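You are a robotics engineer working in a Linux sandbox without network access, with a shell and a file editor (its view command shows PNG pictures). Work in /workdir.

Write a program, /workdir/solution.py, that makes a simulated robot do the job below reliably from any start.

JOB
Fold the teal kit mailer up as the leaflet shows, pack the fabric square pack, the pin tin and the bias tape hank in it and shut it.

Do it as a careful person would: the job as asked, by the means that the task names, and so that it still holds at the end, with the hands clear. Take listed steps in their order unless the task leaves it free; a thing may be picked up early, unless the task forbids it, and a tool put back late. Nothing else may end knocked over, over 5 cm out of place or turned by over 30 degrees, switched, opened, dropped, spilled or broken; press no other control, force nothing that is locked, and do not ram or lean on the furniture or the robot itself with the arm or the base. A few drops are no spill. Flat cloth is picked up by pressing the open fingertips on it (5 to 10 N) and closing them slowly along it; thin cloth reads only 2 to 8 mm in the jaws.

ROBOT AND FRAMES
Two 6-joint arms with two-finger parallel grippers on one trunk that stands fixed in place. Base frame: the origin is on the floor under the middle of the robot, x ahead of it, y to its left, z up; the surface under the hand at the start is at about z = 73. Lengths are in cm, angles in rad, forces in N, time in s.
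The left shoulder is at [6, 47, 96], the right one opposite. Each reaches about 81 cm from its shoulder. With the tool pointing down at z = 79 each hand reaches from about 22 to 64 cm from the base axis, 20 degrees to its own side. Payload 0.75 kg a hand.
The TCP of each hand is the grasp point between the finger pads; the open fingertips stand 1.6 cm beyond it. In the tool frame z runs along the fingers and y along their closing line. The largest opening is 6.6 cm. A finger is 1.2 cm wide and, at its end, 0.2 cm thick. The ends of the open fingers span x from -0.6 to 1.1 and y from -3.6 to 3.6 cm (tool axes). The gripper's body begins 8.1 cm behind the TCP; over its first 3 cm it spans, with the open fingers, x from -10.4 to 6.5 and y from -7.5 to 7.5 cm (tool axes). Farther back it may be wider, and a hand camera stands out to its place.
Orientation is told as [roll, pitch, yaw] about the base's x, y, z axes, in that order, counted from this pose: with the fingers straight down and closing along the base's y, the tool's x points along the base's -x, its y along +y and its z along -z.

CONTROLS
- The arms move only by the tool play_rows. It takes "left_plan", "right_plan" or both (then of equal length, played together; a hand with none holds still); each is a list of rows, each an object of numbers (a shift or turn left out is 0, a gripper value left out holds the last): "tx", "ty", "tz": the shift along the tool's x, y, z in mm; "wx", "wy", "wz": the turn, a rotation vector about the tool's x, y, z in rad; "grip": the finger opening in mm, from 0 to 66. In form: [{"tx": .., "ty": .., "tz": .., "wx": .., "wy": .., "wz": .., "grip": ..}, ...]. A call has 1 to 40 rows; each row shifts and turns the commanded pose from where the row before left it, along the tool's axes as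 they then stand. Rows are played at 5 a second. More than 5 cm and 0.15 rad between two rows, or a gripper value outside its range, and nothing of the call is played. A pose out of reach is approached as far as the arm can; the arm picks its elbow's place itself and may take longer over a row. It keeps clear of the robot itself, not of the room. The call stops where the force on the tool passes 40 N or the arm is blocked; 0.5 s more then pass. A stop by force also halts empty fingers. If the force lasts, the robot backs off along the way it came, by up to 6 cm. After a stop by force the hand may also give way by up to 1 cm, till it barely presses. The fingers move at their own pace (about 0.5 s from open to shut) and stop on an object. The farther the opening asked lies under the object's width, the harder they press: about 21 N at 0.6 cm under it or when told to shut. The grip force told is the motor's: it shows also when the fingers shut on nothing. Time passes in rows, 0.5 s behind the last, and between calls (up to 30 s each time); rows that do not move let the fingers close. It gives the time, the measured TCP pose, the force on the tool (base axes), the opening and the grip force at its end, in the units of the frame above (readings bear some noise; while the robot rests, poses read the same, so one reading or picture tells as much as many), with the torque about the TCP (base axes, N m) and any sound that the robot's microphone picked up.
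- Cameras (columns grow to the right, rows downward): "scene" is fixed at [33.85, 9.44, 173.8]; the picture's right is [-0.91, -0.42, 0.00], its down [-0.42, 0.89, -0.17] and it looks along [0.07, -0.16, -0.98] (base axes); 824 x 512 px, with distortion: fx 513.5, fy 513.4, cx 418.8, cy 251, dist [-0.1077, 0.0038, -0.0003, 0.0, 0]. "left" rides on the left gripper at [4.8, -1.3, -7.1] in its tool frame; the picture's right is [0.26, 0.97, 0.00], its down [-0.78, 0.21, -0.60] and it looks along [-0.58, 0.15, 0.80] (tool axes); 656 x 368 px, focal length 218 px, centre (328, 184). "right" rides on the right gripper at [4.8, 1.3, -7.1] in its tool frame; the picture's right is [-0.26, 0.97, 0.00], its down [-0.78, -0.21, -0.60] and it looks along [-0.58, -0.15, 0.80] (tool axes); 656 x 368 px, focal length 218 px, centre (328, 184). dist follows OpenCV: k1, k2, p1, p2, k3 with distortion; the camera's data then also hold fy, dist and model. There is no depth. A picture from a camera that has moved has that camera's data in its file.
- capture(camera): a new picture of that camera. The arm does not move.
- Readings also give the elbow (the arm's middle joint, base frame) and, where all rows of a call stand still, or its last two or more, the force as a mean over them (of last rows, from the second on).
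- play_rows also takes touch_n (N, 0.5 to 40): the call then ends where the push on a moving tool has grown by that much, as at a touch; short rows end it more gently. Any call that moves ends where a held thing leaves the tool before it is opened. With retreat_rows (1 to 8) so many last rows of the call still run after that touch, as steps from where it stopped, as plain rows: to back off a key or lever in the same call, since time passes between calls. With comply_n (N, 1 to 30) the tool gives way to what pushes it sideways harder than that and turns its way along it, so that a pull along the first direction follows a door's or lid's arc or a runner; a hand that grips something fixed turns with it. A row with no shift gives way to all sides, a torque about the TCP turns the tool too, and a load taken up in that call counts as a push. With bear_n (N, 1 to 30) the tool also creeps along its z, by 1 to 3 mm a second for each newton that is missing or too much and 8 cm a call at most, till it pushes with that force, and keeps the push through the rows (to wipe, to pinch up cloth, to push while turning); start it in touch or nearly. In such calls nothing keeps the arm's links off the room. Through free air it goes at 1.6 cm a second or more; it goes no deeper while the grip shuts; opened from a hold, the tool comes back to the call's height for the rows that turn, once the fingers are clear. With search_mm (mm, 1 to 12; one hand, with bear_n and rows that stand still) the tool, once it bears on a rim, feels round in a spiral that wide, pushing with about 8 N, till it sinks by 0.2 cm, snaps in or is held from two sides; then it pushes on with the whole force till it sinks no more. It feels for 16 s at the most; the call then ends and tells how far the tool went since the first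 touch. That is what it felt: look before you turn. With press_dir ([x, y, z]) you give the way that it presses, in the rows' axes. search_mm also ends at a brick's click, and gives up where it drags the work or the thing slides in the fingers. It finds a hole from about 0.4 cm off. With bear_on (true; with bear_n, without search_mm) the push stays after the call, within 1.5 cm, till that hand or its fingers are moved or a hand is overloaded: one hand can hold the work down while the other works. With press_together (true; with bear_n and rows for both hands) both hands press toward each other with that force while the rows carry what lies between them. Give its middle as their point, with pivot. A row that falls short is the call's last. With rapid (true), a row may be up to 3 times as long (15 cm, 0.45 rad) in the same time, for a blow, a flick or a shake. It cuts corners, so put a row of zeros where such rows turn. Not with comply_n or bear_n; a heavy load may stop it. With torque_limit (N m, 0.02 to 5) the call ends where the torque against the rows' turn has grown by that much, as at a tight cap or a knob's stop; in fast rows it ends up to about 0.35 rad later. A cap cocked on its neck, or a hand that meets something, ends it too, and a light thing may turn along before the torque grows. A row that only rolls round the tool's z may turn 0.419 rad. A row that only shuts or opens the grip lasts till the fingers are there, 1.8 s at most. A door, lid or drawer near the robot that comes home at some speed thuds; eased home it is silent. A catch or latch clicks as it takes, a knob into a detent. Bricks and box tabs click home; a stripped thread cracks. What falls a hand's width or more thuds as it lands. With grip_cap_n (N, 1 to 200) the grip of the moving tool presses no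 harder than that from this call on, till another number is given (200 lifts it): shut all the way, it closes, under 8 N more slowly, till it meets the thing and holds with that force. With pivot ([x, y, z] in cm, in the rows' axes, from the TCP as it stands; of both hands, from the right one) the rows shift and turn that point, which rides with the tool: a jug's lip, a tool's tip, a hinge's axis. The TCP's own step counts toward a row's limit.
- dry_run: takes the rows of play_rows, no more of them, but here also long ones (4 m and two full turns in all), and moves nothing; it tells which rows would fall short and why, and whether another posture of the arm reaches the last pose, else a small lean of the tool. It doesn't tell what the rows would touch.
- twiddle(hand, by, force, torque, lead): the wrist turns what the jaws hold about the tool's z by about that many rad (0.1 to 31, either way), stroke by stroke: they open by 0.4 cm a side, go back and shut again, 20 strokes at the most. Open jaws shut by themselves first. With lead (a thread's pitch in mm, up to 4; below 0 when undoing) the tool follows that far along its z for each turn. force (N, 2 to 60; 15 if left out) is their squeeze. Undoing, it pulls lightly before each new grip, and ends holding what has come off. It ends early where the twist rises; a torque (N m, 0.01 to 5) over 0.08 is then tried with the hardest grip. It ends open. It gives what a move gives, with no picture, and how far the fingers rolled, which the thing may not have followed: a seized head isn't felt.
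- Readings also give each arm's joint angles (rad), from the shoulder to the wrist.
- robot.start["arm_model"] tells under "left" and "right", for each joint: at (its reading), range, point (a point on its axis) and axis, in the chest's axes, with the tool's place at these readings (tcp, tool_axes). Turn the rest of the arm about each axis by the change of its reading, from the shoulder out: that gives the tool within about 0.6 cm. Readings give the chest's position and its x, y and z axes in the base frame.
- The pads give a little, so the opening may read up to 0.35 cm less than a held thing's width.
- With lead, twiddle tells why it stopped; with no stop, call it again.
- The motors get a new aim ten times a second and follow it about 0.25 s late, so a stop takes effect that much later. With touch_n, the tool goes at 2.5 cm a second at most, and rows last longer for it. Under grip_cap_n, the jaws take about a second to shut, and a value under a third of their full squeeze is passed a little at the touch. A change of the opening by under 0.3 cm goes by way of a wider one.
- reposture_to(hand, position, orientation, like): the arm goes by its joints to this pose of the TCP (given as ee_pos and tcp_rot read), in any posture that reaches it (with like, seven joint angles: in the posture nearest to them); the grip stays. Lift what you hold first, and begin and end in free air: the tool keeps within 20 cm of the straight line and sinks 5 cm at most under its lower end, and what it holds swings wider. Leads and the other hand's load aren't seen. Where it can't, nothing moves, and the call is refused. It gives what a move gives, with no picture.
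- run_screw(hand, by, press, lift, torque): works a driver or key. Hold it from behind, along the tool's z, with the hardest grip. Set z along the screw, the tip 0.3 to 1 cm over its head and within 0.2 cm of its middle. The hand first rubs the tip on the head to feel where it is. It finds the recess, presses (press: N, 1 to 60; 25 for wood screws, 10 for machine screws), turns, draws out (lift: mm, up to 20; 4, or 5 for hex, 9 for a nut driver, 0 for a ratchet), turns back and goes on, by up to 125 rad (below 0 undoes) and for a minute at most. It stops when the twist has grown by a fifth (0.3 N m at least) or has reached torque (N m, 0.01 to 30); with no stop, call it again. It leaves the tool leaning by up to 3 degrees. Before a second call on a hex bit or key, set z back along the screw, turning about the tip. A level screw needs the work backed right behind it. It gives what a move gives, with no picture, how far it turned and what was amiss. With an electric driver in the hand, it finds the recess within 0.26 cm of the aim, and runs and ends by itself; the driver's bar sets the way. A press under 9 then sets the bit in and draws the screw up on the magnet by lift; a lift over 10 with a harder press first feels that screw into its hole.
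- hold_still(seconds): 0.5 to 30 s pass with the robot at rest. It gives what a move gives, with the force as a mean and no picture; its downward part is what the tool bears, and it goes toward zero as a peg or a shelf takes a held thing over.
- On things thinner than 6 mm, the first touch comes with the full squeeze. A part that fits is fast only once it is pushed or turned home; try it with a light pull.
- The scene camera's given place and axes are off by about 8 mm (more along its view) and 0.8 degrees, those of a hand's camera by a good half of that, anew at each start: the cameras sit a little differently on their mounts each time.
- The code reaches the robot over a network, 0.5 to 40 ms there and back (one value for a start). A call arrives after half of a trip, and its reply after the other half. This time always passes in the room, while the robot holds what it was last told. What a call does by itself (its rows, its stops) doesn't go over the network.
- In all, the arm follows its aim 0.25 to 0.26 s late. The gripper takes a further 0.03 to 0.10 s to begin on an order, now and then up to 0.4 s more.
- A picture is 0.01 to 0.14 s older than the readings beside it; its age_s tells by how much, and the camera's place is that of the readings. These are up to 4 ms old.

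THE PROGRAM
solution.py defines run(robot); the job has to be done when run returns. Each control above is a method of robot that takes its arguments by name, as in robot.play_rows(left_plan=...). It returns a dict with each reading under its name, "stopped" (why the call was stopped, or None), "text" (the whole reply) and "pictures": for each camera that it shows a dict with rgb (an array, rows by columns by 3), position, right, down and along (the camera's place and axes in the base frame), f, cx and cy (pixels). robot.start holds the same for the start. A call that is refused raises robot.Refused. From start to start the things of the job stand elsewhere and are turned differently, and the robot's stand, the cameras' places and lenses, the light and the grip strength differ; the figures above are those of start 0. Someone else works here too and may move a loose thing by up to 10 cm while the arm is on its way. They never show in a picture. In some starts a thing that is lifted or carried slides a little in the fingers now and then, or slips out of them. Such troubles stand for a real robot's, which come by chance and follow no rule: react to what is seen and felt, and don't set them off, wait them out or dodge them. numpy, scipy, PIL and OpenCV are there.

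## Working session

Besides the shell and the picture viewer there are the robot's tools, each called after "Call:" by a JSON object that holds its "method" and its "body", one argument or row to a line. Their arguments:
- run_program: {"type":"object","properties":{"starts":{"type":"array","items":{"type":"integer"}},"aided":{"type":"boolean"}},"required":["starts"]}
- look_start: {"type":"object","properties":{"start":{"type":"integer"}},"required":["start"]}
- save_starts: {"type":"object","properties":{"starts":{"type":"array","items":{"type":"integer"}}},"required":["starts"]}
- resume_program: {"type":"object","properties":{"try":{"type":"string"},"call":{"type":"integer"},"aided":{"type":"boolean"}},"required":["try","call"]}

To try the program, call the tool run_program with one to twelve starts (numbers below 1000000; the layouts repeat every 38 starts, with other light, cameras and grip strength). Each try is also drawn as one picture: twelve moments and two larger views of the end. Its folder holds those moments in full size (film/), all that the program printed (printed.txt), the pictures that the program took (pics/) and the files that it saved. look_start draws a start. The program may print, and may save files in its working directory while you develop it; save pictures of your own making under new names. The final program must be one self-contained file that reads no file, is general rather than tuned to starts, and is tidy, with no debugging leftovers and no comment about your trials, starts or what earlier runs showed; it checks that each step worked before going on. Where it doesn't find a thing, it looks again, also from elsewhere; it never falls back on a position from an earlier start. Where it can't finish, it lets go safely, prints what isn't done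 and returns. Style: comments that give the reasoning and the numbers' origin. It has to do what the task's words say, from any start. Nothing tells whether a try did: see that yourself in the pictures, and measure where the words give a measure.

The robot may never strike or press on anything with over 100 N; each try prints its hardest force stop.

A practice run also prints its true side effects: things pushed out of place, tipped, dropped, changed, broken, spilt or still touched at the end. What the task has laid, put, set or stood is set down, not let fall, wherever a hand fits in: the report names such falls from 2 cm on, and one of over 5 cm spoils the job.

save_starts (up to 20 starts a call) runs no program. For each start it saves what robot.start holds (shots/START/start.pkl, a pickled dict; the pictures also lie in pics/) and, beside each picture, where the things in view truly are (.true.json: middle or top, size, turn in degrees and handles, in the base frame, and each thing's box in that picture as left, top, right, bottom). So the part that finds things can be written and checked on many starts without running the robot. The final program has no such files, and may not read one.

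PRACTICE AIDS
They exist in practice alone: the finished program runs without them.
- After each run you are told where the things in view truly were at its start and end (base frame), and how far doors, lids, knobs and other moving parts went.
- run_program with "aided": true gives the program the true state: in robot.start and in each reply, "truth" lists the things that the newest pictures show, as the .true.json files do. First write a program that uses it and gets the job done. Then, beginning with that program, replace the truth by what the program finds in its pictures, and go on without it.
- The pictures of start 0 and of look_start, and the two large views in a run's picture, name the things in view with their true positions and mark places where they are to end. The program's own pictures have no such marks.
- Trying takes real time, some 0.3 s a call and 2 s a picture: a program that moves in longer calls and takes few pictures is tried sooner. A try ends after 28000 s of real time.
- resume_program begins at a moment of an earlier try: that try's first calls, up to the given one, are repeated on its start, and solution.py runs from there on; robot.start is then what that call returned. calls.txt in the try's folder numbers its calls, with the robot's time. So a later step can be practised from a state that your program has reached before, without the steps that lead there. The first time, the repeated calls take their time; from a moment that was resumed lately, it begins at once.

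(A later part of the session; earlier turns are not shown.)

```bash
cd /workdir; cat src/a_geom.py src/b_model.py src/d_arms.py
```

```text
from dataclasses import dataclass, field, replace

import cv2
import numpy as np
from scipy.ndimage import map_coordinates
from scipy.spatial.distance import cdist
from scipy.spatial.transform import Rotation

# ---------------------------------------------------------------- geometry

X, Y, Z = np.eye(3)
SIDES = {'left': 1, 'right': -1}
OTHER = {'left': 'right', 'right': 'left'}


def vec(*numbers):
    return np.array(numbers, float)


def unit(v):
    return v / np.linalg.norm(v)


def sind(degrees):
    return np.sin(np.radians(degrees))


def cosd(degrees):
    return np.cos(np.radians(degrees))


def spin(rotvec):
    """Rotation matrix of a rotation vector (rad)."""
    return cv2.Rodrigues(np.array(rotvec, float))[0]


def turn(axis, degrees):
    return spin(np.radians(degrees) * axis)


def rotvec_of(matrix):
    return Rotation.from_matrix(matrix).as_rotvec()


def attitude(yaw=0, du=0, dv=0):
    """Tool axes: fingers down and closing along the second axis, turned by yaw,
    then leaned so that the hand's body moves du and dv degrees along the first two axes."""
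    return spin(np.radians([-dv, du, 0])) @ turn(Z, yaw) @ np.diag([-1., 1., -1.])


# ---------------------------------------------------------------- arm kinematics

# Link sizes as robot.start['arm_model'] gives them (cm). The model's third joint is a dummy.
UPPER_ARM, FOREARM, HAND = vec(5.955, 0, 30), 30., 20.
# The usable ranges. Near the straight elbow (0.196) and wrist (0) small moves need wild joint turns,
# and the shoulder keeps 0.05 in reserve for pressing.
JOINT_LOW = vec(-3., -1.8, .55, -3., .2, -3.)
JOINT_HIGH = vec(3., 1.17, 3.05, 3., 2.15, 3.)
JOINT_RESERVE, LONGEST_SPAN = .08, 59.3
LINK_TO_TOOL = np.array([[0, 0, 1.], [0, 1, 0], [-1, 0, 0]])


def shoulder(side):
    return vec(6, 47 * SIDES[side], 96)


def read_joints(side, reading):
    """The six joint angles, signed so that both arms share one model."""
    q = np.array(reading[side + '_joint angles'])[[0, 1, 3, 4, 5, 6]]
    return q * [-1, 1, 1, -1, 1, -1] if side == 'left' else q


def forward(side, q):
    """TCP, tool axes, and a point on and the direction of each joint's axis."""
    base = spin(q[0] * Z)
    upper = base @ spin(q[1] * Y)
    fore = upper @ spin((q[2] - np.pi / 2) * Y)
    rolled = fore @ spin(q[3] * X)
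    hand = rolled @ spin(q[4] * Y)
    top = shoulder(side)
    elbow = top + upper @ UPPER_ARM
    wrist = elbow + FOREARM * fore[:, 0]
    points = np.array([top, top, elbow, wrist, wrist, wrist])
    axes = np.array([Z, base[:, 1], base[:, 1], fore[:, 0], rolled[:, 1], hand[:, 0]])
    return wrist + HAND * hand[:, 0], hand @ spin(q[5] * X) @ LINK_TO_TOOL, points, axes


def inverse(side, tcp, axes, near=None):
    """Joint angles for a tool pose; of the wrist's two solutions the one closer to near."""
    wrist = tcp - HAND * axes[:, 2] - shoulder(side)
    upper = np.linalg.norm(UPPER_ARM)
    span = min(np.linalg.norm(wrist), upper + FOREARM - 1e-3)
    azimuth = np.arctan2(wrist[1], wrist[0])
    slope = np.arctan2(wrist[2], np.hypot(*wrist[:2]))
    upper_slope = slope + np.arccos((upper ** 2 + span ** 2 - FOREARM ** 2) / (2 * upper * span))
    fore_slope = slope - np.arccos((FOREARM ** 2 + span ** 2 - upper ** 2) / (2 * FOREARM * span))
    fore = spin(azimuth * Z) @ spin(-fore_slope * Y)
    along = fore.T @ axes[:, 2]
    pitch, roll = np.arccos(np.clip(along[0], -1, 1)), np.arctan2(along[1], -along[2])
    across = (fore @ spin(roll * X) @ spin(pitch * Y)).T @ axes[:, 1]
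    lift = np.arctan2(UPPER_ARM[2], UPPER_ARM[0]) - upper_slope
    q = vec(azimuth, lift, np.pi / 2 - fore_slope - lift, roll, pitch, np.arctan2(across[2], across[1]))
    if near is None:
        return q
    flipped = q * [1, 1, 1, 1, -1, 1] + [0, 0, 0, np.pi, 0, np.pi]
    return min((near + (k - near + np.pi) % (2 * np.pi) - np.pi for k in (q, flipped)),
               key=lambda k: np.abs(k - near).sum())


def joint_margin(side, tcp, axes):
    """How far (rad) the tightest joint is from its limit at this pose; below 0 is out of reach."""
    q = inverse(side, tcp, axes)
    return min((q - JOINT_LOW).min(), (JOINT_HIGH - q).min())


# ---------------------------------------------------------------- the mailer's shape

# Mailer frame: origin on the table under the middle of the base, u toward the lid, v to the left.
# The outlines (cm) were measured on the flat blank. The creases lie in the card's middle plane.
TABLE_Z, CARD = 73., .3


class Panel:
    def __init__(self, name, parent, hinge, outward, outline):
        self.name, self.parent = name, parent
        self.hinge, self.outward = vec(*hinge, CARD / 2), vec(*outward, 0)
        self.axis = np.cross(self.outward, Z)  # a positive angle folds the panel up
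        corners = np.array([(u, v, CARD / 2) for u, v in outline])
        if np.cross(corners[1] - corners[0], corners[2] - corners[1])[2] < 0:
            corners = corners[::-1]
        self.corners = corners
        self.edges = np.roll(corners, -1, 0) - corners
        self.normals = np.array([unit(np.cross(edge, Z)) for edge in self.edges])

    def on_crease(self, *points):
        return self.parent and all(abs((p - self.hinge) @ self.outward) < .01 for p in points)


def make_panels():
    def both(half):
        return half + [(u, -v) for u, v in reversed(half)]

    panels = [Panel('base', None, (0, 0), (1, 0), both([(-5.65, 9.3), (5.65, 9.3)])),
              Panel('front', 'base', (-5.65, 0), (-1, 0), both([(-11.85, 9), (-5.65, 9)])),
              Panel('back', 'base', (5.65, 0), (1, 0), both([(5.65, 9), (12, 9)])),
              Panel('lid', 'back', (12, 0), (1, 0), both([(12, 8.2), (23.05, 8.2)])),
              Panel('tuck', 'lid', (23.05, 0), (1, 0),
                    both([(23.05, 7.75), (26.55, 7.75), (27.65, 7.45), (28.45, 6.65), (28.75, 5.55)]))]
    for side, s in SIDES.items():
        for name, parent, crease, outline in (
                ('front ear', 'front', 9, [(-11.65, 9), (-11.52, 11.65), (-10.17, 14.13),
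                                           (-6.35, 14.13), (-6, 13.8), (-6, 9)]),
                ('back ear', 'back', 9, [(11.75, 9), (11.6, 11.7), (10.2, 14.13),
                                         (6.35, 14.13), (6, 13.8), (6, 9)]),
                ('outer', 'base', 9.3, [(-5.77, 9.3), (-5.77, 15.65), (5.77, 15.65), (5.77, 9.3)]),
                ('top', side + ' outer', 15.65, [(-5.35, 15.65), (-5.33, 16.4), (5.33, 16.4), (5.35, 15.65)]),
                ('inner', side + ' top', 16.4, [(-5.33, 16.4), (-5.02, 22.37), (5.02, 22.37), (5.33, 16.4)]),
                ('wing', 'lid', 8.2, [(12.25, 8.2), (12.7, 9.6), (13.4, 10.7), (14.4, 11.7), (15.6, 12.65),
                                      (17, 13.57), (20.5, 13.57), (22.38, 8.2)])):
            panels.append(Panel(f'{side} {name}', parent, (0, s * crease), (0, s), [(u, s * v) for u, v in outline]))
    return panels


PANELS = make_panels()
INDEX = {panel.name: i for i, panel in enumerate(PANELS)}


def lineage(i):
    """The panel's number and those of all panels between it and the base."""
    return [i] + lineage(INDEX[PANELS[i].parent]) if i else []


CARRIED_BY = np.array([[j in lineage(i) for j in range(len(PANELS))] for i in range(len(PANELS))])


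def edge_samples(step=.4):
    """Points on all cut edges and creases: panel, place, outward normal, and whether it is a cut."""
    samples = []
    for i, panel in enumerate(PANELS):
        children = [p for p in PANELS if p.parent == panel.name]
        for start, edge, normal in zip(panel.corners, panel.edges, panel.normals):
            if any(child.on_crease(start, start + edge) for child in children):
                continue
            count = max(1, int(np.linalg.norm(edge) / step))
            for point in start + np.outer((np.arange(count) + .5) / count, edge):
                in_notch = point[0] < -11 and abs(point[1]) < 1.3
                on_tab = abs(point[1]) > 22.3 and 1.8 < abs(point[0]) < 4.1
                if panel.on_crease(start, start + edge):
                    samples += [(i, point, normal, False), (i, point, -normal, False)]
                elif not in_notch and not on_tab:
                    samples.append((i, point, normal, True))
    return [np.array(column) for column in zip(*samples)]


def place_panels(origin, axes, angles):
    """Rotation and shift that take each panel from the flat blank to its place."""
    rotations, shifts = [axes], [origin]
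    for panel, angle in zip(PANELS[1:], angles[1:]):
        parent = INDEX[panel.parent]
        rotation = rotations[parent] @ turn(panel.axis, angle)
        rotations.append(rotation)
        shifts.append(shifts[parent] + (rotations[parent] - rotation) @ panel.hinge)
    return np.array(rotations), np.array(shifts)


def cast_rays(placed, eye, points, grow=0.):
    """For each panel and point: where the ray from the eye meets the panel (1 = at the point), or inf."""
    hits = []
    for panel, rotation, shift in zip(PANELS, *placed):
        start, ways = (eye - shift) @ rotation, (points - eye) @ rotation
        t = (CARD / 2 - start[2]) / (ways[:, 2] + 1e-12)
        beyond = (start + t[:, None] * ways) @ panel.normals.T - (panel.corners * panel.normals).sum(1)
        hits.append(np.where((t > 0) & (beyond.max(1) < grow), t, np.inf))
    return np.array(hits)


# ---------------------------------------------------------------- moving

TIP = vec(.4, 0, 1.48)  # the middle between the fingertips' ends, as the hand cameras and touches show it
OPEN, SHUT = 6.6, 0.

# The soft joints, fitted to readings of free moves: how far each sags (rad) under a unit of the
# arm's own weight, its friction's dead band (rad), and how far it gives (rad per N cm).
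SAG = vec(0, 8.4, 5.7, 28.6, 15.9, 25.7) / 1000
DEAD_BAND, DEAD_BAND_PER_SAG = vec(4.5, 0, 8.1, 3, 3.2, 7) / 1000, vec(0, .66, .15, 0, 0, 0)
GIVE = vec(5.5, 4.6, 4.6, 18, 15, 40) / 1e5


class Unfinished(Exception):
    """A step has failed for good."""


@dataclass
class Way:
    """A waypoint in the mailer's frame for the tool point `at`. Axes and grip (cm) left out stay as they are."""
    point: tuple
    axes: np.ndarray = None
    grip: float = None
    at: tuple = tuple(TIP)
    push: tuple = (0, 0, 0)                    # the force (N) that the point is to exert there
    folds: dict = field(default_factory=dict)  # crease angles that will have changed by then
    touching: tuple = ()                       # panels that may lie against the working finger
    slack: float = 30.                         # by how many degrees the planner may readily turn the hand
    loose: bool = False                        # whether it may also shift the point

    def __post_init__(self):
        self.point, self.at, self.push = vec(*self.point), vec(*self.at), vec(*self.push)

    def but(self, **changes):
        return replace(self, **changes)


class Arm:
    """Turns true tool poses into rows, making up for reading errors, sag and friction."""

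    def __init__(self, side, reading, tracker):
        self.side, self.tracker = side, tracker
        self.read = self.goal = read_joints(side, reading)  # where the joints are, and are meant to be
        self.lag, self.push, self.grip = np.zeros(6), np.zeros(3), OPEN
        self.aim = self.goal - self.sag(self.goal)          # what the controller is believed to be told

    def pose(self, joints=None):
        """True TCP and tool axes at these readings (by default the ones meant)."""
        return forward(self.side, (self.goal if joints is None else joints) + self.tracker.offsets(self.side))[:2]

    def sag(self, joints):
        _, tool, points, axes = forward(self.side, joints)
        levers = (np.outer([1.81, 1.81, 0, 0, 0, 0], points[2] - points[1])
                  + np.outer([1.28, 1.28, 1.28, 0, 0, 0], points[3] - points[2]) + tool @ vec(-1.5, 0, 10))
        return SAG * (axes * np.cross(levers, -Z)).sum(1) / 30

    def expand(self, ways, frame, step):
        """Even steps through the waypoints: TCP, axes, grip and push, in the base frame."""
        origin, basis = frame
        (tcp, axes), push, grip, steps = self.pose(), self.push, self.grip, []
        for way in ways:
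            start, end = tcp + axes @ way.at, origin + basis @ way.point
            twist = np.zeros(3) if way.axes is None else rotvec_of(axes.T @ basis @ way.axes)
            grip = grip if way.grip is None else way.grip
            count = int(np.ceil(max(.5, np.linalg.norm(end - start) / step - .05, np.linalg.norm(twist) / .115,
                                    np.linalg.norm(basis @ way.push - push) / 4)))
            for share in np.arange(1, count + 1) / count:
                now = axes @ spin(share * twist)
                steps.append((start + share * (end - start) - now @ way.at, now, grip,
                              push + share * (basis @ way.push - push)))
            tcp, axes, _, push = steps[-1]
        return steps

    def row(self, tcp, axes, grip, push):
        offsets = self.tracker.offsets(self.side)
        goal = inverse(self.side, tcp, axes, self.goal + offsets) - offsets
        sag = self.sag(goal)
        band = DEAD_BAND + DEAD_BAND_PER_SAG * np.abs(sag)
        # A joint trails by its dead band. At a reversal the command crosses that band six times as fast as
        # the joint is to move, so it neither dwells there nor jumps back and forth.
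        _, _, points, joint_axes = forward(self.side, goal)
        levers = GIVE[:, None] * np.cross(joint_axes, tcp + axes @ TIP - points)
        lag = np.clip(self.lag - 6 * (goal - self.goal + levers @ (push - self.push)), -band, band)
        give = levers @ push
        aim = goal - sag - lag + give
        (old, old_axes), (new, new_axes) = forward(self.side, self.aim)[:2], forward(self.side, aim)[:2]
        shift, twist = old_axes.T @ (new - old) * 10, rotvec_of(old_axes.T @ new_axes)
        excess = max(np.linalg.norm(shift) / 49, np.linalg.norm(twist) / .148)
        if excess > 1:  # over the limits of a row: the next one makes up for the rest
            shift, twist = shift / excess, twist / excess
            aim = inverse(self.side, old + old_axes @ shift / 10, old_axes @ spin(twist), aim)
        self.goal, self.aim, self.lag, self.push, self.grip = goal, aim, lag, push, grip
        return dict(zip(('tx', 'ty', 'tz', 'wx', 'wy', 'wz', 'grip'), map(float, (*shift, *twist, grip * 10))))

    def relax(self):
        """Mean to be just where the arm is, pushing nowhere, with every joint in the middle of its dead band."""
        self.goal, self.lag, self.push = self.read, np.zeros(6), np.zeros(3)

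    def error(self, at=TIP):
        """Where the tool point is, less where it is meant to be."""
        (tcp, axes), (goal, goal_axes) = self.pose(self.read), self.pose()
        return tcp + axes @ at - goal - goal_axes @ at
```

```bash
cd /workdir; cat src/c_vision.py src/e_plan.py
```

```text
# ---------------------------------------------------------------- seeing

class View:
    """One picture with its camera's data, white-balanced on the table."""

    def __init__(self, name, reply):
        self.name, self.data = name, reply['pictures'][name]
        self.eye = np.array(self.data['position'], float)
        axes = np.stack([self.data[k] for k in ('right', 'down', 'along')], 1)
        self.axes = Rotation.from_matrix(axes).as_matrix()
        self.joints = read_joints(name, reply) if name in SIDES else None
        rgb = self.data['rgb'].astype(np.float32)
        # The table is the largest thing that is bright in all three colours. It is cream, not grey.
        dimmest = rgb.min(2)
        table = (dimmest >= np.percentile(dimmest, 80)) & (dimmest <= np.percentile(dimmest, 95))
        self.rgb = rgb / np.maximum(np.median(rgb[table], 0), 60) * np.float32([1, .97, .88])
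        red, green = cv2.GaussianBlur(self.rgb, (0, 0), .6).transpose(2, 0, 1)[:2]
        self.teal = (green - red) / (green + red + .15)  # about 0.3 on the card, under 0.05 elsewhere
        self.red = red

    def pixels(self, pose, points):
        """Pixel coordinates and depth of points, seen from the pose (axes, eye)."""
        local = (points - pose[1]) @ pose[0]
        depth = local[..., 2]
        x, y = (local[..., k] / np.maximum(depth, .5) for k in (0, 1))
        data = self.data
        if 'dist' in data:
            k1, k2, p1, p2, k3 = data['dist']
            r2 = np.minimum(x * x + y * y, 1.5)
            radial = 1 + k1 * r2 + k2 * r2 ** 2 + k3 * r2 ** 3
            x, y = (x * radial + 2 * p1 * x * y + p2 * (r2 + 2 * x * x),
                    y * radial + 2 * p2 * x * y + p1 * (r2 + 2 * y * y))
        return np.stack([data['cx'] + data['f'] * x, data['cy'] + data.get('fy', data['f']) * y], -1) - .5, depth

    def sample(self, image, pixels, outside=0.):
        return map_coordinates(image, [pixels[..., 1], pixels[..., 0]], order=1, cval=outside)

    def votes(self):
        """1 on card, -1 on anything else that is bright, 0 on the dark robot, which may hide either."""
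        return np.where(self.teal > .15, 1, np.where(self.red > .45, -1, 0)).astype(np.float32)

    def find_edges(self, pixels, normals, reach):
        """Along each normal, the offset (px) of the sharpest step from teal to something lighter."""
        steps = np.arange(-np.ceil(reach.max()) - 2, np.ceil(reach.max()) + 2.1, .5)
        lines = pixels[:, None] + steps[None, :, None] * normals[:, None]
        teal, red = self.sample(self.teal, lines, np.nan), self.sample(self.red, lines, np.nan)
        lighter = (red[:, 8:] > red[:, :-8] + .05) & (red[:, 8:] > .36)  # the fingers are darker than 0.36
        drop = np.where(lighter & (teal[:, :-8] > .15), teal[:, :-8] - teal[:, 8:], 0)
        drop *= np.clip(1.2 - .5 * (steps[4:-4] / reach[:, None]) ** 2, 0, 1) * (np.abs(steps[4:-4]) <= reach[:, None])
        best, rows = drop.argmax(1), np.arange(len(pixels))
        # Blur mixes colours linearly, so the edge lies where green minus red is at half height.
        window = self.sample(self.rgb[..., 1] - self.rgb[..., 0], lines[rows[:, None], best[:, None] + np.arange(9)])
        share = np.clip((window - window[:, -1:]) / np.maximum(window[:, :1] - window[:, -1:], 1e-3), 0, 1)
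        return steps[best] + .5 * (share.sum(1) - .5), drop[rows, best] > .13


class Tracker:
    """Kalman filter over all that the pictures of the mailer tell.

    The motors' readings are off by a constant angle in each joint, which puts the fingertips
    up to 1 cm from where they are read, and the cameras sit askew. The blank's outline is known,
    so each picture of it corrects these errors along with its own pose and crease angles.
    Lengths are in cm and angles in degrees.
    """
    JOINTS = {'right': slice(0, 6), 'left': slice(6, 12)}
    MOUNT = {'right': slice(12, 18), 'left': slice(18, 24), 'scene': slice(24, 30)}
    JITTER = slice(30, 36)  # what one picture's camera pose has beyond the model
    POSE = slice(36, 42)    # x, y, z, roll, pitch, yaw of the mailer
    CREASES = 42            # then one angle for each panel

    def __init__(self):
        hand_mount, scene_mount = [.3] * 3 + [.3] * 3, [.8] * 3 + [1.2] * 3
        spread = [1.6] * 12 + hand_mount * 2 + scene_mount + [0] * 6 + [0, 0, .01, .02, .02, 0] + [.1] * len(PANELS)
        self.cov = np.diag(np.square(spread)) + 1e-8 * np.eye(len(spread))
        self.state = np.zeros(len(spread))
        self.state[self.POSE] = 33, -15, TABLE_Z, 0, 0, 0
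        self.samples = edge_samples()

    def offsets(self, side):
        return np.radians(self.state[self.JOINTS[side]])

    def frame(self, state=None):
        pose = (self.state if state is None else state)[self.POSE]
        return pose[:3].copy(), turn(Z, pose[5]) @ turn(Y, pose[4]) @ turn(X, pose[3])

    def pose(self):
        return self.state[self.POSE][[0, 1, 5]]

    def angle(self, name):
        return self.state[self.CREASES + INDEX[name]]

    def angles(self):
        return self.state[self.CREASES:].copy()

    def doubt(self, name):
        return np.sqrt(self.cov.diagonal()[self.CREASES + INDEX[name]])

    def placed(self, state=None):
        state = self.state if state is None else state
        return place_panels(*self.frame(state), state[self.CREASES:])

    def reset(self, i, value, spread):
        self.state[i] = value
        self.cov[i, :] = self.cov[:, i] = 0
        self.cov[i, i] = spread ** 2

    def expect(self, name, angle, spread):
        self.reset(self.CREASES + INDEX[name], angle, spread)

    def loosen(self, shift, yaw):
        """The mailer may have slid."""
        for i, spread in zip((0, 1, 5), (shift, shift, yaw)):
            self.cov[self.POSE.start + i, self.POSE.start + i] += spread ** 2

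    def camera(self, view, state=None):
        """The camera's true axes and place, and the axes of the joints that carry it."""
        state = self.state if state is None else state
        axes, eye, joints = view.axes, view.eye, None
        if view.name in SIDES:
            tcp, tool = forward(view.name, view.joints)[:2]
            true_tcp, true_tool, *joints = forward(view.name, view.joints + np.radians(state[self.JOINTS[view.name]]))
            axes, eye = true_tool @ tool.T @ axes, true_tcp + true_tool @ tool.T @ (eye - tcp)
        error = state[self.MOUNT[view.name]] + state[self.JITTER]
        return axes @ spin(np.radians(error[:3])), eye + axes @ error[3:], joints

    def visible_edges(self, view, state):
        """The samples at which the picture should show teal ending: panel, flat point, flat way outward."""
        axes, eye, _ = self.camera(view, state)
        placed = self.placed(state)
        owner, flat, normal, cut = self.samples
        rotation, shift = placed[0][owner], placed[1][owner]
        sight = flat - np.einsum('nji,nj->ni', rotation, eye - shift)
        distance = np.linalg.norm(sight, axis=1)
        sight /= distance[:, None]
        along = np.cross(Z, normal)
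        across = np.cross(along, sight)
        across /= np.linalg.norm(across, axis=1)[:, None] + 1e-9
        across *= np.where((across * normal).sum(1) < 0, -1, 1)[:, None]
        # Only the card's faces are teal, its cut edges are brown. A crease is rounded.
        flat = flat + CARD / 2 * np.where(cut[:, None], -np.sign(sight[:, 2:]) * Z, across)
        points = np.einsum('nij,nj->ni', rotation, flat) + shift
        outward = np.einsum('nij,nj->ni', rotation, across)
        hits = cast_rays(placed, eye, points, .15)
        hits[owner, np.arange(len(owner))] = np.inf
        hidden = hits.min(0) < 1 - .5 / distance
        pixel = distance / view.data['f']
        clear = np.isinf(cast_rays(placed, eye, points + outward * (.2 + 2 * pixel)[:, None], .1).min(0))
        brown = cut & (-(sight * normal).sum(1) * CARD > 2.2 * pixel)
        broad = ~cut | (np.abs(sight[:, 2]) > .12)
        pixels, depth = view.pixels((axes, eye), points)
        inside = (depth > 3) & (pixels > 4).all(1) & (pixels < np.array(view.teal.shape[::-1]) - 5).all(1)
        keep = inside & ~hidden & (clear | brown) & broad & (np.abs((sight * along).sum(1)) < .95)
        return owner[keep], flat[keep], across[keep], along[keep]

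    def predict(self, view, state, owner, flat, across, along):
        """Pixels and picture normals of edge samples, and how the state moves them along those normals."""
        axes, eye, joints = self.camera(view, state)
        rotations, shifts = self.placed(state)
        points, across, along = (np.einsum('nij,nj->ni', rotations[owner], k) for k in (flat, across, along))
        points = points + shifts[owner]
        pixels = view.pixels((axes, eye), points)[0]
        slope = np.stack([view.pixels((axes, eye), points + .01 * k)[0] - pixels for k in (X, Y, Z)], 2) / .01
        normals = np.einsum('nij,nj->ni', slope, along)[:, ::-1] * [1, -1]
        normals /= np.linalg.norm(normals, axis=1)[:, None]
        normals *= np.sign(np.einsum('ni,nij,nj->n', normals, slope, across))[:, None]
        pull = np.einsum('ni,nij->nj', normals, slope)
        moment = np.cross(points, pull)

        def swing(pivots, directions):
            return np.radians(moment @ directions.T - pull @ np.cross(directions, pivots).T)

        jacobian = np.zeros((len(points), len(state)))
        jacobian[:, self.MOUNT[view.name]] = jacobian[:, self.JITTER] = -np.hstack([swing(eye, axes.T), pull @ axes])
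        if joints:
            jacobian[:, self.JOINTS[view.name]] = -swing(*joints)
        jacobian[:, self.POSE] = np.hstack([pull, swing(shifts[0], rotations[0].T)])
        pivots = np.einsum('nij,nj->ni', rotations, [p.hinge for p in PANELS]) + shifts
        directions = np.einsum('nij,nj->ni', rotations, [p.axis for p in PANELS])
        jacobian[:, self.CREASES:] = swing(pivots, directions) * CARRIED_BY[owner]
        return pixels, normals, jacobian

    def update(self, view):
        """Fit the state to the picture's edges. Returns how many fit, and their share of those found."""
        for i, spread in zip(range(self.JITTER.start, self.JITTER.stop), [.12] * 3 + [.04] * 3):
            self.reset(i, 0, spread)
        state, cov, information = self.state.copy(), self.cov, np.linalg.inv(self.cov)
        fitting = found = np.zeros(0, bool)
        for widest in (40, 25, 15, 9, 5, 3, 3):
            edges = self.visible_edges(view, state)
            if len(edges[0]) < 20:
                return 0, 0.
            pixels, normals, jacobian = self.predict(view, state, *edges)
            reach = np.minimum(3 + 2.5 * np.sqrt((jacobian @ self.cov * jacobian).sum(1)), widest)
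            offset, found = view.find_edges(pixels, normals, reach)
            target = pixels + offset[:, None] * normals
            for _ in range(3):
                pixels, normals, jacobian = self.predict(view, state, *edges)
                miss = ((target - pixels) * normals).sum(1)
                # Neighbouring samples share their errors, so each counts as a third of a measurement.
                noise = np.hypot(reach / 5, .03 * np.linalg.norm(jacobian[:, self.POSE][:, :3], axis=1))
                weight = found / (1 + (miss / noise) ** 2) / (3 * noise ** 2)
                cov = np.linalg.inv(information + jacobian.T @ (weight[:, None] * jacobian))
                state = state + cov @ (jacobian.T @ (weight * miss) + information @ (self.state - state))
            fitting = found & (np.abs(miss) < 1.5 * noise)
        share = fitting.sum() / max(found.sum(), 1)
        if fitting.sum() >= 20 and share > .6:
            self.state, self.cov = state, cov
            self.state[self.JITTER] = 0
        return fitting.sum(), share

    def touch(self, side, joints, at, height):
        """A tool point is known to rest at this height over the table."""
        tcp, tool, points, axes = forward(side, joints + self.offsets(side))
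        point, jacobian = tcp + tool @ at, np.zeros(len(self.state))
        jacobian[self.JOINTS[side]] = np.radians(np.cross(axes, point - points)[:, 2])
        miss, variance = TABLE_Z + height - point[2], jacobian @ self.cov @ jacobian + .06 ** 2
        if abs(miss) < .5:  # farther off, it is not there that the finger has stopped
            gain = self.cov @ jacobian / variance
            self.state, self.cov = self.state + gain * miss, self.cov - np.outer(gain, gain) * variance

    def outlines(self, state):
        return [panel.corners @ rotation.T + shift for panel, rotation, shift in zip(PANELS, *self.placed(state))]

    def search_pose(self, view, yaws):
        """Find the mailer anywhere on the table by its silhouette in a picture from above."""
        cell, low, size = .5, vec(-10, -85), (260, 260)
        axes, eye, _ = self.camera(view)
        grid = np.dstack([low + cell * np.indices(size).transpose(1, 2, 0), np.full(size, TABLE_Z)])
        votes = view.sample(view.votes(), view.pixels((axes, eye), grid)[0])
        best = (-np.inf,)
        for yaw in yaws:
            state = self.state.copy()
            state[self.POSE.start + 5] = yaw
            shadows = [(eye + (c - eye) * (eye[2] - TABLE_Z) / (eye[2] - c[:, 2:]))[:, :2] for c in self.outlines(state)]
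            corner, far = np.vstack(shadows).min(0), np.vstack(shadows).max(0)
            shape = np.zeros(((far - corner) / cell + 2).astype(int), np.float32)
            for shadow in shadows:
                cv2.fillConvexPoly(shape, ((shadow - corner)[:, ::-1] / cell * 16).astype(np.int32), 1, shift=4)
            scores = cv2.matchTemplate(votes, shape, cv2.TM_CCORR)
            place = low + cell * np.array(np.unravel_index(scores.argmax(), scores.shape))
            best = max(best, (scores.max(), scores.max() / shape.sum(), *(self.pose()[:2] + place - corner), yaw))
        for i, value, spread in zip((0, 1, 5), best[2:], (2., 2., 4.)):
            self.reset(self.POSE.start + i, value, spread)
        return best[1]

    def agreement(self, view, state=None):
        """Pixels of card less pixels of table within the silhouette that the state gives."""
        state = self.state if state is None else state
        pose = self.camera(view, state)[:2]
        shape = np.zeros(view.teal.shape, np.uint8)
        for corners in self.outlines(state):
            pixels, depth = view.pixels(pose, corners)
            if depth.min() > 1:
                cv2.fillConvexPoly(shape, (pixels * 16).astype(np.int32), 1, shift=4)
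        return view.votes()[shape > 0]


# ---------------------------------------------------------------- keeping clear

def hand_spheres(side, grip):
    """The hand as spheres in its tool frame: x, y, z, radius, the room that each is to keep, and its finger.
    The sizes are those of the gripper's outline in the pictures."""
    spheres = []
    for sign in (1, -1):
        for depth in (.5, 1.5, 2.6, 4, 5.6, 7.5):
            radius, half_width = .1 + .2 * min(depth, 6.5), .5 + .34 * min(depth, 6.5)
            spheres += [(TIP[0] + k * (half_width - radius), sign * (grip / 2 + radius), TIP[2] - depth,
                         radius, .3, sign) for k in (-1, 0, 1)]
    spheres += [(x, y, -8.9, 1.8, 1.2, 0) for x in (-1.2, 1.6) for y in (-6, -3, 0, 3, 6)]  # the fingers' rail
    spheres += [(4.7, -1.3 * SIDES[side], -8.2, 2, 1, 0),                                     # the camera
                (-8.5, 0, -11.8, 3.3, 1, 0), (-4.5, 0, -12.3, 1.9, 1, 0)]                    # the empty mount
    spheres += [(0, 0, z, 3.4, 1, 0) for z in (-13, -17, -21)]                               # the wrist
    return np.array(spheres)


def arm_spheres(side, tcp, axes, grip):
    """The hand's and the forearm's spheres in the base frame, and the joint angles."""
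    joints = inverse(side, tcp, axes)
    elbow, wrist = forward(side, joints)[2][2:4]
    hand = hand_spheres(side, grip)
    hand[:, :3] = tcp + hand[:, :3] @ axes.T
    return np.vstack([hand, [(*(wrist + k * (elbow - wrist)), 3.5, 1, 0) for k in (.2, .4, .6)]]), joints


class Block:
    """An upright box that the hands and the mailer keep clear of."""

    def __init__(self, middle, half, yaw=0.):
        self.middle, self.half, self.axes = vec(*middle), vec(*half), turn(Z, yaw)

    def distance(self, points):
        beyond = np.abs((points - self.middle) @ self.axes) - self.half
        return np.linalg.norm(np.maximum(beyond, 0), axis=-1) + np.minimum(beyond.max(-1), 0)


PLATE = Block((0, 0, 81), (18, 60, 2))  # the board that carries the arms
RIM_NORMALS = np.array([np.resize(p.normals, (10, 3)) for p in PANELS])
RIM_OFFSETS = np.array([np.resize((p.corners * p.normals).sum(1), 10) for p in PANELS])


def panel_distances(placed, points):
    """From each panel to each point."""
    flat = (points - placed[1][:, None]) @ placed[0]
    beyond = (RIM_NORMALS @ flat.transpose(0, 2, 1) - RIM_OFFSETS[..., None]).max(1)
    return np.hypot(np.maximum(beyond, 0), flat[..., 2] - CARD / 2) - CARD / 2


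class Planner:
    """Turns the hand at each waypoint, and shifts the loose ones, till it is clear of everything and in reach."""

    def __init__(self, side, frame, angles, blocks, other=None):
        self.side, self.frame, self.angles, self.blocks, self.other = side, frame, angles, blocks, other

    def misfit(self, way, placed, change):
        """By how much each sphere (cm) and each joint (0.1 rad) lacks room."""
        origin, basis = self.frame
        axes = basis @ spin(change[:3]) @ way.axes
        tcp = origin + basis @ (way.point + 10 * change[3:]) - axes @ way.at
        spheres, joints = arm_spheres(self.side, tcp, axes, way.grip)
        centres, (radius, room, finger) = spheres[:, :3], spheres[:, 3:].T
        distances = np.min([panel_distances(state, centres) for state in placed], 0)
        working = (finger != 0) & (finger * way.at[1] >= 0)
        distances[np.ix_([INDEX[name] for name in way.touching], working)] = np.inf
        nearest = np.min([distances.min(0), centres[:, 2] - TABLE_Z, *(b.distance(centres) for b in self.blocks)], 0)
        if self.other is not None:
            apart = cdist(centres, self.other[:, :3]) - self.other[:, 3] - 1
            nearest = np.minimum(nearest, apart.min(1))
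        lack = (radius + room - nearest) * (way.loose or np.linalg.norm(centres - tcp - axes @ way.at, axis=1) > 1)
        stretch = np.linalg.norm(tcp - HAND * axes[:, 2] - shoulder(self.side)) - LONGEST_SPAN
        limits = 10 * (JOINT_RESERVE - np.minimum(joints - JOINT_LOW, JOINT_HIGH - joints))
        return np.maximum(np.r_[lack, limits, stretch], 0)

    def refine(self, ways, sweep=(), rounds=12):
        """Damped Gauss-Newton over all waypoints. Returns the new ones and the lack that remains.
        sweep lists more states of the creases that all of them must be clear of."""
        swept = [place_panels(*self.frame, with_folds(self.angles, folds)) for folds in sweep]
        placed = [[place_panels(*self.frame, with_folds(self.angles, way.folds))] + swept for way in ways]
        count = len(ways)
        # Two penalties keep the change small and even: on itself and on its steps from one waypoint to the next.
        firmness = np.ravel([[30 / way.slack] * 3 + [1 if way.loose else 1e3] * 3 for way in ways])
        steps = np.kron(np.diff(np.eye(count), axis=0), np.diag([3.] * 3 + [1.] * 3))
        prior = np.diag(firmness ** 2) + steps.T @ steps

        def misfits(changes):
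            return np.array([self.misfit(*k) for k in zip(ways, placed, changes.reshape(-1, 6))])

        changes, damping = np.zeros(6 * count), 3.
        lack = misfits(changes)
        for _ in range(rounds):
            normal, gradient = prior.copy(), prior @ changes
            for i in np.flatnonzero(lack.any(1)):
                part = slice(6 * i, 6 * i + (6 if ways[i].loose else 3))
                slopes = np.array([self.misfit(ways[i], placed[i], changes[6 * i:6 * i + 6] + nudge) - lack[i]
                                   for nudge in .003 * np.eye(6)[:part.stop - part.start]]) / .003
                normal[part, part] += slopes @ slopes.T
                gradient[part] += slopes @ lack[i]
            for _ in range(4):
                tried = changes - np.linalg.solve(normal + damping * np.eye(len(normal)), gradient)
                tried_lack = misfits(tried)
                gain = (lack ** 2).sum() + changes @ prior @ changes - (tried_lack ** 2).sum() - tried @ prior @ tried
                damping *= .5 if gain > 0 else 5
                if gain > 0:
                    changes, lack = tried, tried_lack
                    break
            if gain < .003:
                break
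        return [way.but(point=way.point + 10 * change[3:], axes=spin(change[:3]) @ way.axes)
                for way, change in zip(ways, changes.reshape(-1, 6))], lack


def with_folds(angles, folds):
    angles = angles.copy()
    for name, angle in folds.items():
        angles[INDEX[name]] = angle
    return angles
```

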